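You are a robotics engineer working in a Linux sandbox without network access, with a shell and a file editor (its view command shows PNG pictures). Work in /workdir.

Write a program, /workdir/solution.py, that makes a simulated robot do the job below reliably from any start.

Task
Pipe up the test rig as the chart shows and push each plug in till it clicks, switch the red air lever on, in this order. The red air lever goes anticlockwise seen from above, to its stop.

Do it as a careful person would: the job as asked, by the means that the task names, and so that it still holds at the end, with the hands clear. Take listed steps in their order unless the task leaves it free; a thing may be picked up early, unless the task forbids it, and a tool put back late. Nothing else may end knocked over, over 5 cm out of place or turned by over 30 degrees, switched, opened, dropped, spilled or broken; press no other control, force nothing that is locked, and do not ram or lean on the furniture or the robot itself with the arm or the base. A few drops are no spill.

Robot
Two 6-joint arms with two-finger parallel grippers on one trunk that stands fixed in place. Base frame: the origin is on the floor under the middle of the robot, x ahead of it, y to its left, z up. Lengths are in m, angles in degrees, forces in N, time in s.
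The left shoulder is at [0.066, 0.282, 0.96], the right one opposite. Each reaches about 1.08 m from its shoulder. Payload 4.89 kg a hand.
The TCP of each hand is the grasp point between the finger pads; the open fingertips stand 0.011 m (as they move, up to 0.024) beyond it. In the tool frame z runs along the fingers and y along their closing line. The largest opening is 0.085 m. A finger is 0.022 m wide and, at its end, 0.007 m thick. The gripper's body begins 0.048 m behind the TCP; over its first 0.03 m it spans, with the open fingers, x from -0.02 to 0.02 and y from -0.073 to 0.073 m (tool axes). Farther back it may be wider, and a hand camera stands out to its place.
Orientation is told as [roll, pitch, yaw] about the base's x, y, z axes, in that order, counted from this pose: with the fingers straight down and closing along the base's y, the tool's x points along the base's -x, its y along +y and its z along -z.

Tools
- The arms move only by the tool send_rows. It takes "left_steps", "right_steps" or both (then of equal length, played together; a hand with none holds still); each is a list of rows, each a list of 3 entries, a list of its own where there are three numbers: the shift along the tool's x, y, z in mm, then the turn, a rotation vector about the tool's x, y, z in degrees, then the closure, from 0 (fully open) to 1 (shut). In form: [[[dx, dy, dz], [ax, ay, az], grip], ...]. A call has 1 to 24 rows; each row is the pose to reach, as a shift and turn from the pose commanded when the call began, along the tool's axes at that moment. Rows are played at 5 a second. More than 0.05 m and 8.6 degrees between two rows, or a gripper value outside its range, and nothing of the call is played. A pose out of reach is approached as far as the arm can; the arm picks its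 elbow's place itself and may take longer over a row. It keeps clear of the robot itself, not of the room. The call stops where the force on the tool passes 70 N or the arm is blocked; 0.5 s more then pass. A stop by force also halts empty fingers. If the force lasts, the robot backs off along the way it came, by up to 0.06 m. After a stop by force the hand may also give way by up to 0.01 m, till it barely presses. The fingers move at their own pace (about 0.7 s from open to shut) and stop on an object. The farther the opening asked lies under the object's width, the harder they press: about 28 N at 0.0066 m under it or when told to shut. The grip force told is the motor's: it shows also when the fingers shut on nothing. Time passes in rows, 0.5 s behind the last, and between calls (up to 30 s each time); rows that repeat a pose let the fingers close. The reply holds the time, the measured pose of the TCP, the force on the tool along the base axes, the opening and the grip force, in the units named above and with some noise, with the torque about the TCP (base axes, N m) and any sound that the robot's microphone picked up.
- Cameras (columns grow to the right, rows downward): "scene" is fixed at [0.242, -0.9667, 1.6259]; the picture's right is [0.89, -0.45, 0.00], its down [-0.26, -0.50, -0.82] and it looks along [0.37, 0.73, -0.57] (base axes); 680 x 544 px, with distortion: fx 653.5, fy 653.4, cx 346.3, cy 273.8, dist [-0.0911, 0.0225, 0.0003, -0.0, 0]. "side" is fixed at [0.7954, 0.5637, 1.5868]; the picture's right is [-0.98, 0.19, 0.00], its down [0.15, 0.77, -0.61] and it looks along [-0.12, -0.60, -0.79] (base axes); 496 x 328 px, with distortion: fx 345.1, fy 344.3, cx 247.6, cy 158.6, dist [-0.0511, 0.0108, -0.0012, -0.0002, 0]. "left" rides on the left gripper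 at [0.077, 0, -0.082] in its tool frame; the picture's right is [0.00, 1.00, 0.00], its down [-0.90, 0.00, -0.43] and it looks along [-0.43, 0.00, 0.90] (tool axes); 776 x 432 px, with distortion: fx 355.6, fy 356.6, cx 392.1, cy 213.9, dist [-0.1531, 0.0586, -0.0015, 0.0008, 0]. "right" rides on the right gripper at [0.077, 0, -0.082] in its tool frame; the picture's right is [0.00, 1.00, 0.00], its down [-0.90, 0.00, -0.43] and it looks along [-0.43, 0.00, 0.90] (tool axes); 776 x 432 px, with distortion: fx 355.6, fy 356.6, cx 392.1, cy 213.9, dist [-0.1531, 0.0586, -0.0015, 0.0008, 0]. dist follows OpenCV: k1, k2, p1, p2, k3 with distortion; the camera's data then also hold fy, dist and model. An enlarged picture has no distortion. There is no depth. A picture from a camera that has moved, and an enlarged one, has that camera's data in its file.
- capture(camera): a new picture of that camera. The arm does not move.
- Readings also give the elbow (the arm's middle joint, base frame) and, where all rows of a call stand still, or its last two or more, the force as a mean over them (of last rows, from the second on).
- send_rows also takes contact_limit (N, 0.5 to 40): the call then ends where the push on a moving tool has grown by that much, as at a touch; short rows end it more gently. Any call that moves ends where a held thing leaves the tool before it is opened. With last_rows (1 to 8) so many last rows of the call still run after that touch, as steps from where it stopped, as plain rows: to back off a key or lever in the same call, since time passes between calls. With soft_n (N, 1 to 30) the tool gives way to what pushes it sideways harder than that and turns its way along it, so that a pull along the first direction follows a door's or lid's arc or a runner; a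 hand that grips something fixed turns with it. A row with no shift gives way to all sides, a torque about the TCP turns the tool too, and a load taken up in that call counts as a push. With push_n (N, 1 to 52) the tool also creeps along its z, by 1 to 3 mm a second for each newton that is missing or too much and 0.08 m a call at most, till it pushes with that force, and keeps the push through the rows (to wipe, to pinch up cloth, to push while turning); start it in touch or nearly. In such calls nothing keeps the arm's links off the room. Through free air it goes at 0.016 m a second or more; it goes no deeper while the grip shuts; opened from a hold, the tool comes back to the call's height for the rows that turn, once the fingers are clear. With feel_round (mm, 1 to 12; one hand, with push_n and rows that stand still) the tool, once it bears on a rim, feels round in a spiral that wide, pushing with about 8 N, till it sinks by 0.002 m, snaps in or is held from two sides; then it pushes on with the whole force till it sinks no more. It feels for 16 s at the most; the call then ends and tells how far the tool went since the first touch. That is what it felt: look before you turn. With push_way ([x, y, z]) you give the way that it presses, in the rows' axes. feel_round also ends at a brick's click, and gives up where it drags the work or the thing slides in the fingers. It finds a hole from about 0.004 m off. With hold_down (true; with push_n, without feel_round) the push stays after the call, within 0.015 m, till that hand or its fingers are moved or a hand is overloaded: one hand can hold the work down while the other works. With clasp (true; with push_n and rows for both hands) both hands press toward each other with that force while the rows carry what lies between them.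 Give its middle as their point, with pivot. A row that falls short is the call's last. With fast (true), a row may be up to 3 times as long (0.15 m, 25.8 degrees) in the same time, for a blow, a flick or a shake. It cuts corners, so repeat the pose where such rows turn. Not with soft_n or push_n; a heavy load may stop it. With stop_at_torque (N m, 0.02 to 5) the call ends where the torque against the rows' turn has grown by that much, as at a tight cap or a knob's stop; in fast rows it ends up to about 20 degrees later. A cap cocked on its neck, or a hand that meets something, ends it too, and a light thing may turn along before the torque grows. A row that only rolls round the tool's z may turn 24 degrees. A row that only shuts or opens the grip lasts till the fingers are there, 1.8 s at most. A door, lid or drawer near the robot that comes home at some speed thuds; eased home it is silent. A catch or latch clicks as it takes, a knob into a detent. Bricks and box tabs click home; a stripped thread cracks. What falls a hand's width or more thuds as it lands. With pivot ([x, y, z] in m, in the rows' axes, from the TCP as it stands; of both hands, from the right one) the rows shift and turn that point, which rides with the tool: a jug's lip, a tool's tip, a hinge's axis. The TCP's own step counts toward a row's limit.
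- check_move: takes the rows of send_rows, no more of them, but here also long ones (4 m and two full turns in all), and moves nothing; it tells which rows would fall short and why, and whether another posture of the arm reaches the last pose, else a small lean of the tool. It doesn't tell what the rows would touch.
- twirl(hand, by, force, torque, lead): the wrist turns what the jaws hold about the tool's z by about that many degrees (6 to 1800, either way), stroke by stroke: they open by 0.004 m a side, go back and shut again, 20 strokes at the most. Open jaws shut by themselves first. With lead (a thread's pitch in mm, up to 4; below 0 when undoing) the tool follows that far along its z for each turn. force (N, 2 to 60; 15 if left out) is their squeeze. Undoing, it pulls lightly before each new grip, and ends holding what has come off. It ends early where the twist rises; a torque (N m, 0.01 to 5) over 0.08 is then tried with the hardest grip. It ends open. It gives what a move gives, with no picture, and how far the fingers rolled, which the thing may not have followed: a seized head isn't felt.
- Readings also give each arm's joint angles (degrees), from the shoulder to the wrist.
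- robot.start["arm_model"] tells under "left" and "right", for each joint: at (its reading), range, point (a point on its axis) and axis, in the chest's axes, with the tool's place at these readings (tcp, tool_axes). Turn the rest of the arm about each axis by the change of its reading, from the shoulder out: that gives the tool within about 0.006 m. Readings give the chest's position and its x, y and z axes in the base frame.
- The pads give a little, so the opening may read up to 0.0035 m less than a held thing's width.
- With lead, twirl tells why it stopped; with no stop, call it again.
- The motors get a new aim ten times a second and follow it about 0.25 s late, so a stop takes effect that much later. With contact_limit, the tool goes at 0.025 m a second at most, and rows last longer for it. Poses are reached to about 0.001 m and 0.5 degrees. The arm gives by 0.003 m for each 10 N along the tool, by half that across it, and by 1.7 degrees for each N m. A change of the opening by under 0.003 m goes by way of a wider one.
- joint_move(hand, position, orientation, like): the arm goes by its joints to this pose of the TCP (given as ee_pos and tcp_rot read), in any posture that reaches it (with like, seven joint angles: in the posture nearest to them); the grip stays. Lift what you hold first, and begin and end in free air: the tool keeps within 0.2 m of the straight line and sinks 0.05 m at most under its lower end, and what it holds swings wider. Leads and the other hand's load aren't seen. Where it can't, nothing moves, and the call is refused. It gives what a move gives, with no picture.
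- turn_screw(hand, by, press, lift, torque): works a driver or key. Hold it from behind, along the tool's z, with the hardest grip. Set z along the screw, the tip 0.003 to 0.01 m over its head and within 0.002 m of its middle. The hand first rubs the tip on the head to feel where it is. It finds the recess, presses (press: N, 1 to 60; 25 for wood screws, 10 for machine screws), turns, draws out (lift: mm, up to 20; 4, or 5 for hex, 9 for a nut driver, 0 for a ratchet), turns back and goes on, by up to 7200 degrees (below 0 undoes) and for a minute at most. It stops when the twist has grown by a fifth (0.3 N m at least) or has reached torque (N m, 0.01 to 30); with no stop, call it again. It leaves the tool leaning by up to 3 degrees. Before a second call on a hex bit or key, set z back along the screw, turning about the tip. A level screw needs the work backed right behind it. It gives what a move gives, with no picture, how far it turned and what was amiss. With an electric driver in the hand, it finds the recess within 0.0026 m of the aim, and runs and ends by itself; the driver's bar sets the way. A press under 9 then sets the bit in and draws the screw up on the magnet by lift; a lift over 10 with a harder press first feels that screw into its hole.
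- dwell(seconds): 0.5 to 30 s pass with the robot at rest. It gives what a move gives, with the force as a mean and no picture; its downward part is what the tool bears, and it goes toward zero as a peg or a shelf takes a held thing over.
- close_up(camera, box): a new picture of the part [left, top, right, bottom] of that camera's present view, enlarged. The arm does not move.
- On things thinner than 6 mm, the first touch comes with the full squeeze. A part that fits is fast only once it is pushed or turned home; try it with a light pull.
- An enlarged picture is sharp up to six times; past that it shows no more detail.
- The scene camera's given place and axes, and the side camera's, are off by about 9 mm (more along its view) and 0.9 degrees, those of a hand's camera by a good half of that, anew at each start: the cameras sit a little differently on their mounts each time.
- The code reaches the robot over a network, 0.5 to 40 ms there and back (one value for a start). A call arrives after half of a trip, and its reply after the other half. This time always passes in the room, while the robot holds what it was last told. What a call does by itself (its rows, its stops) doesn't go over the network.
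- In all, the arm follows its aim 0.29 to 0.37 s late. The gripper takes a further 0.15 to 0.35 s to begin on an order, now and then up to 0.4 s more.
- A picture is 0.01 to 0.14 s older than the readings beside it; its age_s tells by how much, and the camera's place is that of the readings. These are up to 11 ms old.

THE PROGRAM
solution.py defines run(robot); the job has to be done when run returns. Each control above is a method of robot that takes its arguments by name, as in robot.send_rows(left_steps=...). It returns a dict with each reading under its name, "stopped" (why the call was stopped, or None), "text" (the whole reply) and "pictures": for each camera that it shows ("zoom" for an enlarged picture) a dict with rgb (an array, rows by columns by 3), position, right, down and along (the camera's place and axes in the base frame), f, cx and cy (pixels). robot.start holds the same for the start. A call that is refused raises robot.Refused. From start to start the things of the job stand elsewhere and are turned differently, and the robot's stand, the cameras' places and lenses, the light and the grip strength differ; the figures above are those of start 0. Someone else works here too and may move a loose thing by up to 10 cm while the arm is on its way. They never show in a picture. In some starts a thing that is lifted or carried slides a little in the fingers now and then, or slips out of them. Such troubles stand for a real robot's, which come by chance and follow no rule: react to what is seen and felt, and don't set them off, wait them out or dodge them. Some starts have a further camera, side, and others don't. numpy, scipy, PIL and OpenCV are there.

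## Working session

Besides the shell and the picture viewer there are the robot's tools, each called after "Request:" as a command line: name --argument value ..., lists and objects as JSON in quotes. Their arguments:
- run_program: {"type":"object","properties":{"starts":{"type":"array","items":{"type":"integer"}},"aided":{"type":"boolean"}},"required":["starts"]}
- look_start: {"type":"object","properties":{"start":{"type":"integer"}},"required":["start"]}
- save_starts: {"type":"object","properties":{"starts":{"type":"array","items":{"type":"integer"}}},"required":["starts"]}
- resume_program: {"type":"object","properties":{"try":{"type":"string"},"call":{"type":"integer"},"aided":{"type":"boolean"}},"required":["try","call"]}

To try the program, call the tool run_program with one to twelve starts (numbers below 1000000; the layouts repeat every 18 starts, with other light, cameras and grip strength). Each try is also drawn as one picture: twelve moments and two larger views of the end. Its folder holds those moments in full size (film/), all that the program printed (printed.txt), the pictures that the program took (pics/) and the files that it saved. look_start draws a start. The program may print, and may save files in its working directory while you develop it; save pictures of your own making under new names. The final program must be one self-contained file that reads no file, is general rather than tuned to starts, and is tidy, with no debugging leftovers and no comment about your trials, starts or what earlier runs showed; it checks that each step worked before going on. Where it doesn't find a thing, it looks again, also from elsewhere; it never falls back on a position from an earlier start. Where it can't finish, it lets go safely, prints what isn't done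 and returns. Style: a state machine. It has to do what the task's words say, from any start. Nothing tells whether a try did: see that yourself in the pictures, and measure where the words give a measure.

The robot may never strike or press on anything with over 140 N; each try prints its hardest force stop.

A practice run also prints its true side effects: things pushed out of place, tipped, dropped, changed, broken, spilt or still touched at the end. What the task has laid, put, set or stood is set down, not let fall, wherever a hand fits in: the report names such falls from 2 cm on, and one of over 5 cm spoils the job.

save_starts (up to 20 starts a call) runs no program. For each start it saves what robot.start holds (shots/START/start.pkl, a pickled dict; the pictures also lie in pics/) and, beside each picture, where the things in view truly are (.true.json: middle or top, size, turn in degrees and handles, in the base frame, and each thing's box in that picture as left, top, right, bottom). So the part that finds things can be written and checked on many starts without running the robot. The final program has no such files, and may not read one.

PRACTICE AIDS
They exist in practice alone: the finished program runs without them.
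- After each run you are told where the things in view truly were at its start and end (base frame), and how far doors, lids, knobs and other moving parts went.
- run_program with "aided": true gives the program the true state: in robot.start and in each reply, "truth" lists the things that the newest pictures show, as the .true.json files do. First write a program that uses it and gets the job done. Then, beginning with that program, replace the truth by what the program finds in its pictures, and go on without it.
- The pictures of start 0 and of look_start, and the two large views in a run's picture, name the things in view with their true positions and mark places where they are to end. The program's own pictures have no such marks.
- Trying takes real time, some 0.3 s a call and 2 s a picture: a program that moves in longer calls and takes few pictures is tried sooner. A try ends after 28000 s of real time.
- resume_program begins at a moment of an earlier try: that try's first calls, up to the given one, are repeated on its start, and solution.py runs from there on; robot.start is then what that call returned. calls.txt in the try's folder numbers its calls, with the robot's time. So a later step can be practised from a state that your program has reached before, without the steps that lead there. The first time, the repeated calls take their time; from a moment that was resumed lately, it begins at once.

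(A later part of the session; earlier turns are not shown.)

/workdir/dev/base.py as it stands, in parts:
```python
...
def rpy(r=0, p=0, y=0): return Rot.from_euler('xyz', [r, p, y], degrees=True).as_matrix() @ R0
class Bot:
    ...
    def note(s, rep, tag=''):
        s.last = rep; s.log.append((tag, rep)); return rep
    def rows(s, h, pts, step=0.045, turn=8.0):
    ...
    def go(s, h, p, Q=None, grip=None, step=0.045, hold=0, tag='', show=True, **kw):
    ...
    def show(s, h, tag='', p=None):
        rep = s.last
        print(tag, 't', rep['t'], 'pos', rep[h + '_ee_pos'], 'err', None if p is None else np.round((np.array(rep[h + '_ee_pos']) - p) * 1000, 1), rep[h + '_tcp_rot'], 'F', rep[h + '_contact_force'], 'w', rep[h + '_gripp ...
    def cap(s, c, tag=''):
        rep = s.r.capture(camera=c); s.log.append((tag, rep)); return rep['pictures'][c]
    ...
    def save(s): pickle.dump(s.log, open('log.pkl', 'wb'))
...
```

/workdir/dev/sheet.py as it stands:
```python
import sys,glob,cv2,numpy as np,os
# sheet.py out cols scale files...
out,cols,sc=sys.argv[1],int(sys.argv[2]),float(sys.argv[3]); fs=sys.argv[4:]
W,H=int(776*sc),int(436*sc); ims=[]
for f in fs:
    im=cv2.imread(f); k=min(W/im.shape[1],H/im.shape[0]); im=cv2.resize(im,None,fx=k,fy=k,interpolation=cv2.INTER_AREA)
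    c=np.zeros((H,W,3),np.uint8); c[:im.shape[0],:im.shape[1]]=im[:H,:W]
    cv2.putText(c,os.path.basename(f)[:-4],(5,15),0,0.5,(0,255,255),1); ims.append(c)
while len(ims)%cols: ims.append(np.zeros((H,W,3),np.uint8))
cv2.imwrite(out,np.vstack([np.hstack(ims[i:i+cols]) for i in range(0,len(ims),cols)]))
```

```bash
cd /workdir; sed -i 's/ and k not in (/ and "joints" not in k and k not in (/' dev/base.py; grep -E "^(above|touch|up|side|pre|down|close|lift|front|push)" runs/003_start0/printed.txt | sed 's/{"[a-z]* joints[^]]*\]//' ; python3 dev/sheet.py tmp/s.png 3 0.8 $(ls runs/003_start0/pics/*.png | grep -v 000_ )
```

```text
above t 3.1 pos [0.8013, -0.2417, 0.798] err [ 1.3 -1.7 -2. ] [0.1, -19.9, -0.1] F [0.2, -0.4, 0.4] w 0.0133 0.0 stop None [] }
above t 4.3 pos [0.7994, -0.2399, 0.7759] err [-0.6  0.1  0.9] [-0.1, -20.1, 0.0] F [0.1, -0.1, -0.7] w 0.0133 0.0 stop None [] }
touch t 7.4 pos [0.7993, -0.2385, 0.7667] err [-0.7  1.5  6.7] [-0.1, -20.1, 0.0] F [-0.7, -0.6, 0.6] w 0.0133 0.0 stop stopped in row 13 (right hand): the force on the tool changed by as much as was asked; the commanded pose now lies on the row's line, as far along as the tool got [] , 'stopped in row 13 (right hand)': "the force on the tool changed by as much as was asked; the commanded pose now lies on the row's line, as far along as the tool got"}
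up t 8.6 pos [0.7993, -0.2409, 0.8005] err [-0.7 -0.9  0.5] [0.1, -20.0, -0.1] F [1.4, 0.2, 0.9] w 0.025 0.1 stop None [] }
side t 11.3 pos [0.74, -0.0007, 0.8585] err [ 0.  -0.7 -1.5] [-0.2, -29.9, -59.8] F [0.6, 0.7, 0.4] w 0.085 0.0 stop None [] }
pre t 12.5 pos [0.7642, -0.3193, 0.7976] err [ 0.1  1.8 -0.4] [0.0, -20.3, 8.2] F [-0.9, 0.1, 0.4] w 0.025 0.1 stop None [] }
pre2 t 13.6 pos [0.7628, -0.3221, 0.7741] err [-1.3 -1.   0.1] [-0.2, -19.5, 8.2] F [0.0, -0.2, 0.8] w 0.025 0.0 stop None [] }
down t 14.6 pos [0.7646, -0.3208, 0.768] err [0.5 0.3 0. ] [0.3, -19.8, 7.6] F [0.2, 0.0, -0.5] w 0.025 0.0 stop None [] }
close t 16.0 pos [0.7646, -0.3208, 0.7681] err [0.  0.  0.1] [0.0, -20.2, 7.7] F [0.3, 0.4, 0.3] w 0.0128 28.1 stop None [] }
lift t 16.9 pos [0.7668, -0.3206, 0.8032] err [2.2 0.2 0.1] [0.0, -20.2, 7.7] F [0.7, -0.6, 0.0] w 0.0128 27.3 stop None [] }
front t 18.1 pos [0.8333, -0.3203, 0.8006] err [ 0.3 -0.3 -0.9] [0.0, -20.0, 0.2] F [0.3, -0.2, 0.4] w 0.0128 27.4 stop None [] }
front t 19.1 pos [0.8334, -0.3204, 0.8015] err [ 0.4 -0.4  0. ] [0.0, -20.0, 0.2] F [-0.4, 0.3, -1.5] w 0.0128 27.3 stop None [] }
push0 t 20.6 pos [0.8357, -0.3205, 0.8015] err [-0.7 -0.1  0. ] [0.0, -20.0, -0.3] F [0.1, -0.4, 0.2] w 0.0128 27.9 stop None [] }
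push1 t 21.9 pos [0.8382, -0.3208, 0.8016] err [-0.5 -0.3  0.1] [0.0, -20.0, -0.3] F [-0.2, 0.5, -0.2] w 0.0128 27.5 stop None [] }
push2 t 23.1 pos [0.8415, -0.3201, 0.8015] err [ 0.3  0.7 -0.1] [0.0, -20.0, 0.2] F [0.3, 0.5, 0.1] w 0.0128 27.4 stop None [] }
push3 t 24.3 pos [0.8442, -0.3201, 0.8016] err [-0.3  0.   0.1] [0.0, -20.0, 0.2] F [-0.1, -0.1, -0.4] w 0.0128 27.6 stop None [] }
push4 t 25.5 pos [0.8466, -0.3194, 0.8019] err [-0.6  0.7  0.3] [0.3, -19.8, -0.1] F [-2.6, 1.4, 1.0] w 0.0128 27.6 stop None [] }
push5 t 26.8 pos [0.8491, -0.3193, 0.8017] err [-0.5  0.1 -0.2] [-0.3, -19.9, 0.3] F [-3.3, 2.2, 1.6] w 0.0128 27.7 stop None [] }
push6 t 28.0 pos [0.8506, -0.3193, 0.8019] err [-1.5  0.   0.2] [0.3, -19.8, -0.3] F [-8.6, 1.5, 0.9] w 0.0128 27.9 stop None [] }
push7 t 29.2 pos [0.8519, -0.3192, 0.802] err [-1.7  0.1  0.1] [0.2, -19.6, 0.0] F [-12.7, 2.5, 2.0] w 0.0128 27.9 stop None [] }
push8 t 30.4 pos [0.8558, -0.3193, 0.8016] err [ 0.9 -0.1 -0.4] [-0.1, -20.0, 0.3] F [-10.4, 2.9, 1.2] w 0.0128 28.1 stop None [] , 'heard': 'snap'}
push9 t 31.7 pos [0.8561, -0.319, 0.8017] err [-2.7  0.3  0.1] [0.0, -19.7, -0.3] F [-17.1, 3.2, 1.3] w 0.0128 27.7 stop None [] }
push10 t 32.9 pos [0.8565, -0.3191, 0.8016] err [-2.6 -0.1 -0.1] [-0.1, -19.7, 0.0] F [-27.1, 2.2, 4.4] w 0.0128 28.0 stop None [] }
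push11 t 34.1 pos [0.8567, -0.3191, 0.8018] err [-2.8  0.   0.2] [-0.1, -19.3, 0.0] F [-37.8, 1.2, 3.6] w 0.0128 27.3 stop None [] }
```

View /workdir/tmp/s.png

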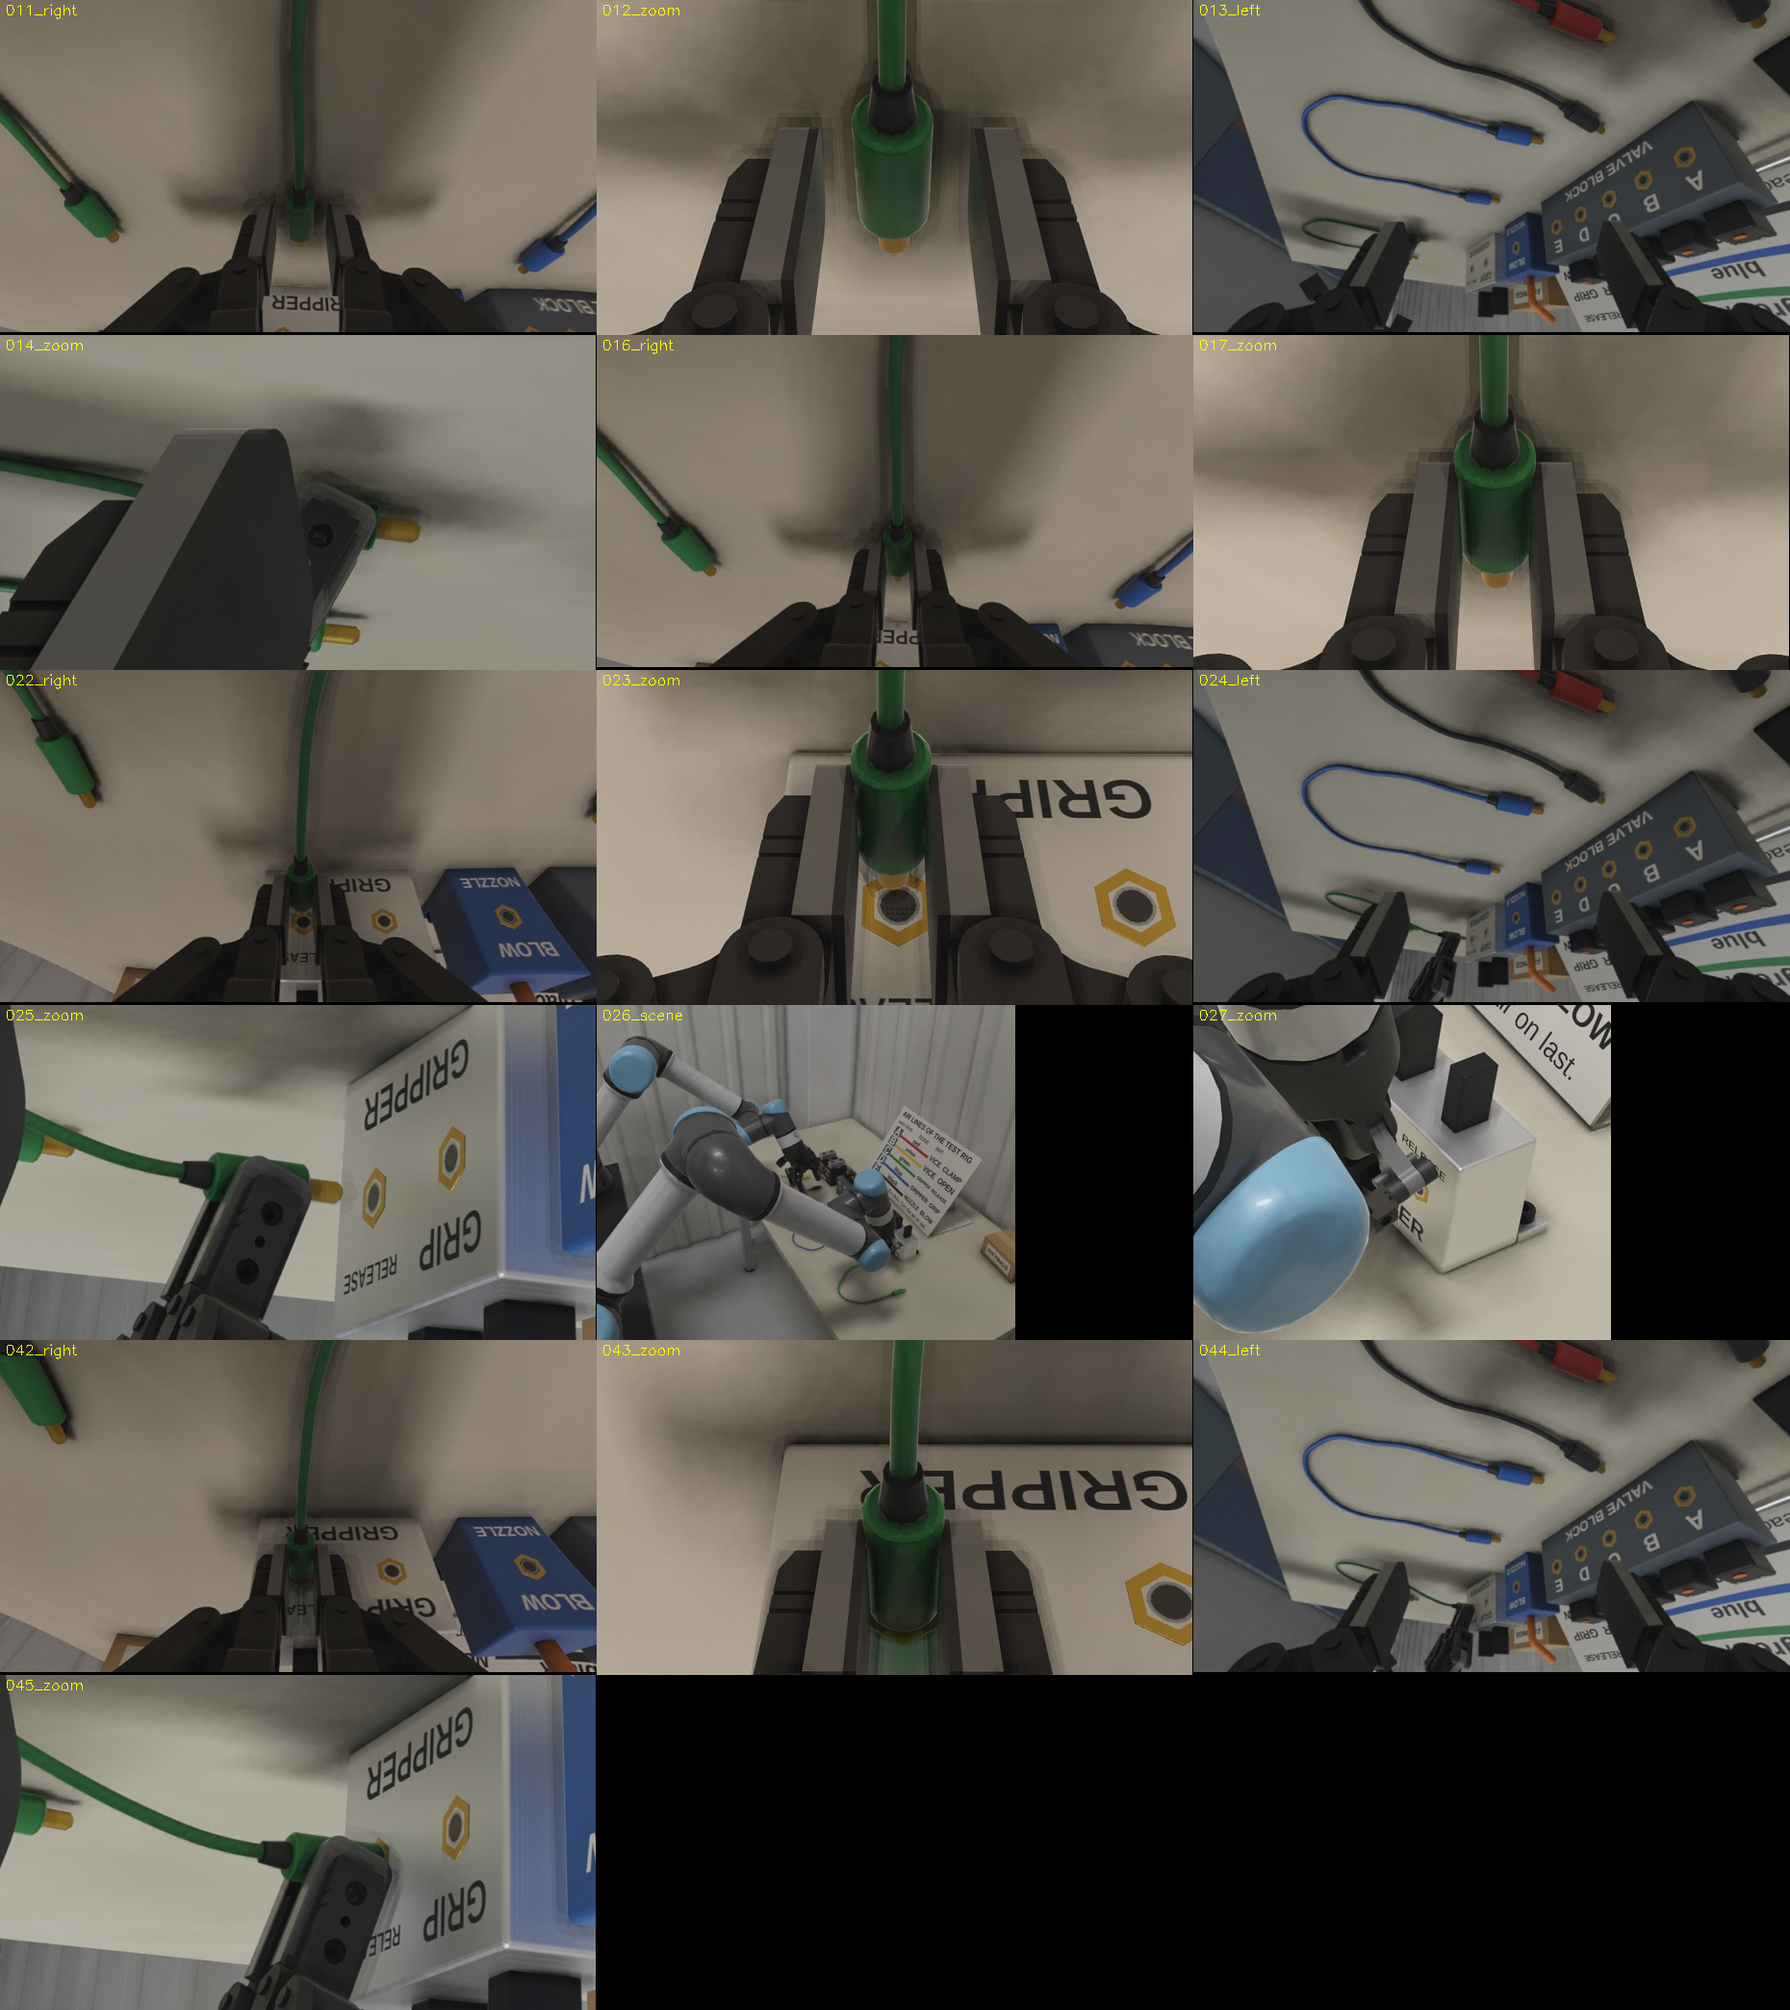

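```bash
cd /workdir; cat >> dev/base.py <<'E'
CAM=np.array([0.077,0,-0.082]); ALONG=np.array([-0.4317,0,0.902])
def look_pose(T,dist,tilt,yaw,roll=0):
    Q=rpy(roll,-tilt,yaw); return np.array(T)-Q@(ALONG*dist+CAM),Q
def both(b,tl,tr,hold=1,tag=''):
    L=b.rows('left',[tl]); R=b.rows('right',[tr]); n=max(len(L),len(R))+hold
    L+=[L[-1]]*(n-len(L)); R+=[R[-1]]*(n-len(R))
    b.note(b.r.send_rows(left_steps=L,right_steps=R),tag); b.show('left',tag,tl[0]); b.show('right',tag,tr[0])
E
cat > dev/e3.py <<'E'
def run(robot):
    b = Bot(robot)
    lev=[t for t in robot.start['truth'] if 'lever' in t['name']][0]; dy=lev['pivot'][1]-0.27
    t0=time.time()
    try:
        both(b,(np.array([0.62,0.22,1.02]),rpy(0,-15,0)),(np.array([0.62,-0.22,1.02]),rpy(0,-15,0)),tag='first'); b.cap('left','first'); b.cap('right','first')
        both(b,(np.array([0.68,0.18,0.92]),rpy(0,-35,0)),(np.array([0.68,-0.18,0.92]),rpy(0,-35,0)),tag='second'); b.cap('left','second'); b.cap('right','second')
        TL=np.array([0.88,0.11+dy,0.78]); TR=np.array([0.88,-0.21+dy,0.78])
        for i,(d,tilt,yaw) in enumerate([(0.22,35,0),(0.22,30,30),(0.22,30,-30),(0.26,10,0)]):
            both(b,look_pose(TL,d,tilt,yaw),look_pose(TR,d,tilt,yaw),tag='cal%d'%i); b.cap('left','cal%d'%i); b.cap('right','cal%d'%i)
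        b.go('left',[0.65,0.3,1.0],rpy(0,-15,0))
        b.go('right',*look_pose([1.03,-0.04+dy,0.86],0.35,40,0),hold=1,tag='chart'); b.cap('right','chart')
        print(robot.check_move(right_steps=[[[0,500,200],[0,0,0],0]]))
        print(robot.check_move(right_steps=[[[0,-50,0],[0,0,0],0]]))
        print(time.time()-t0)
    finally:
        b.save()
E
cat dev/base.py dev/e3.py > solution.py
```

```text
(no output)
```

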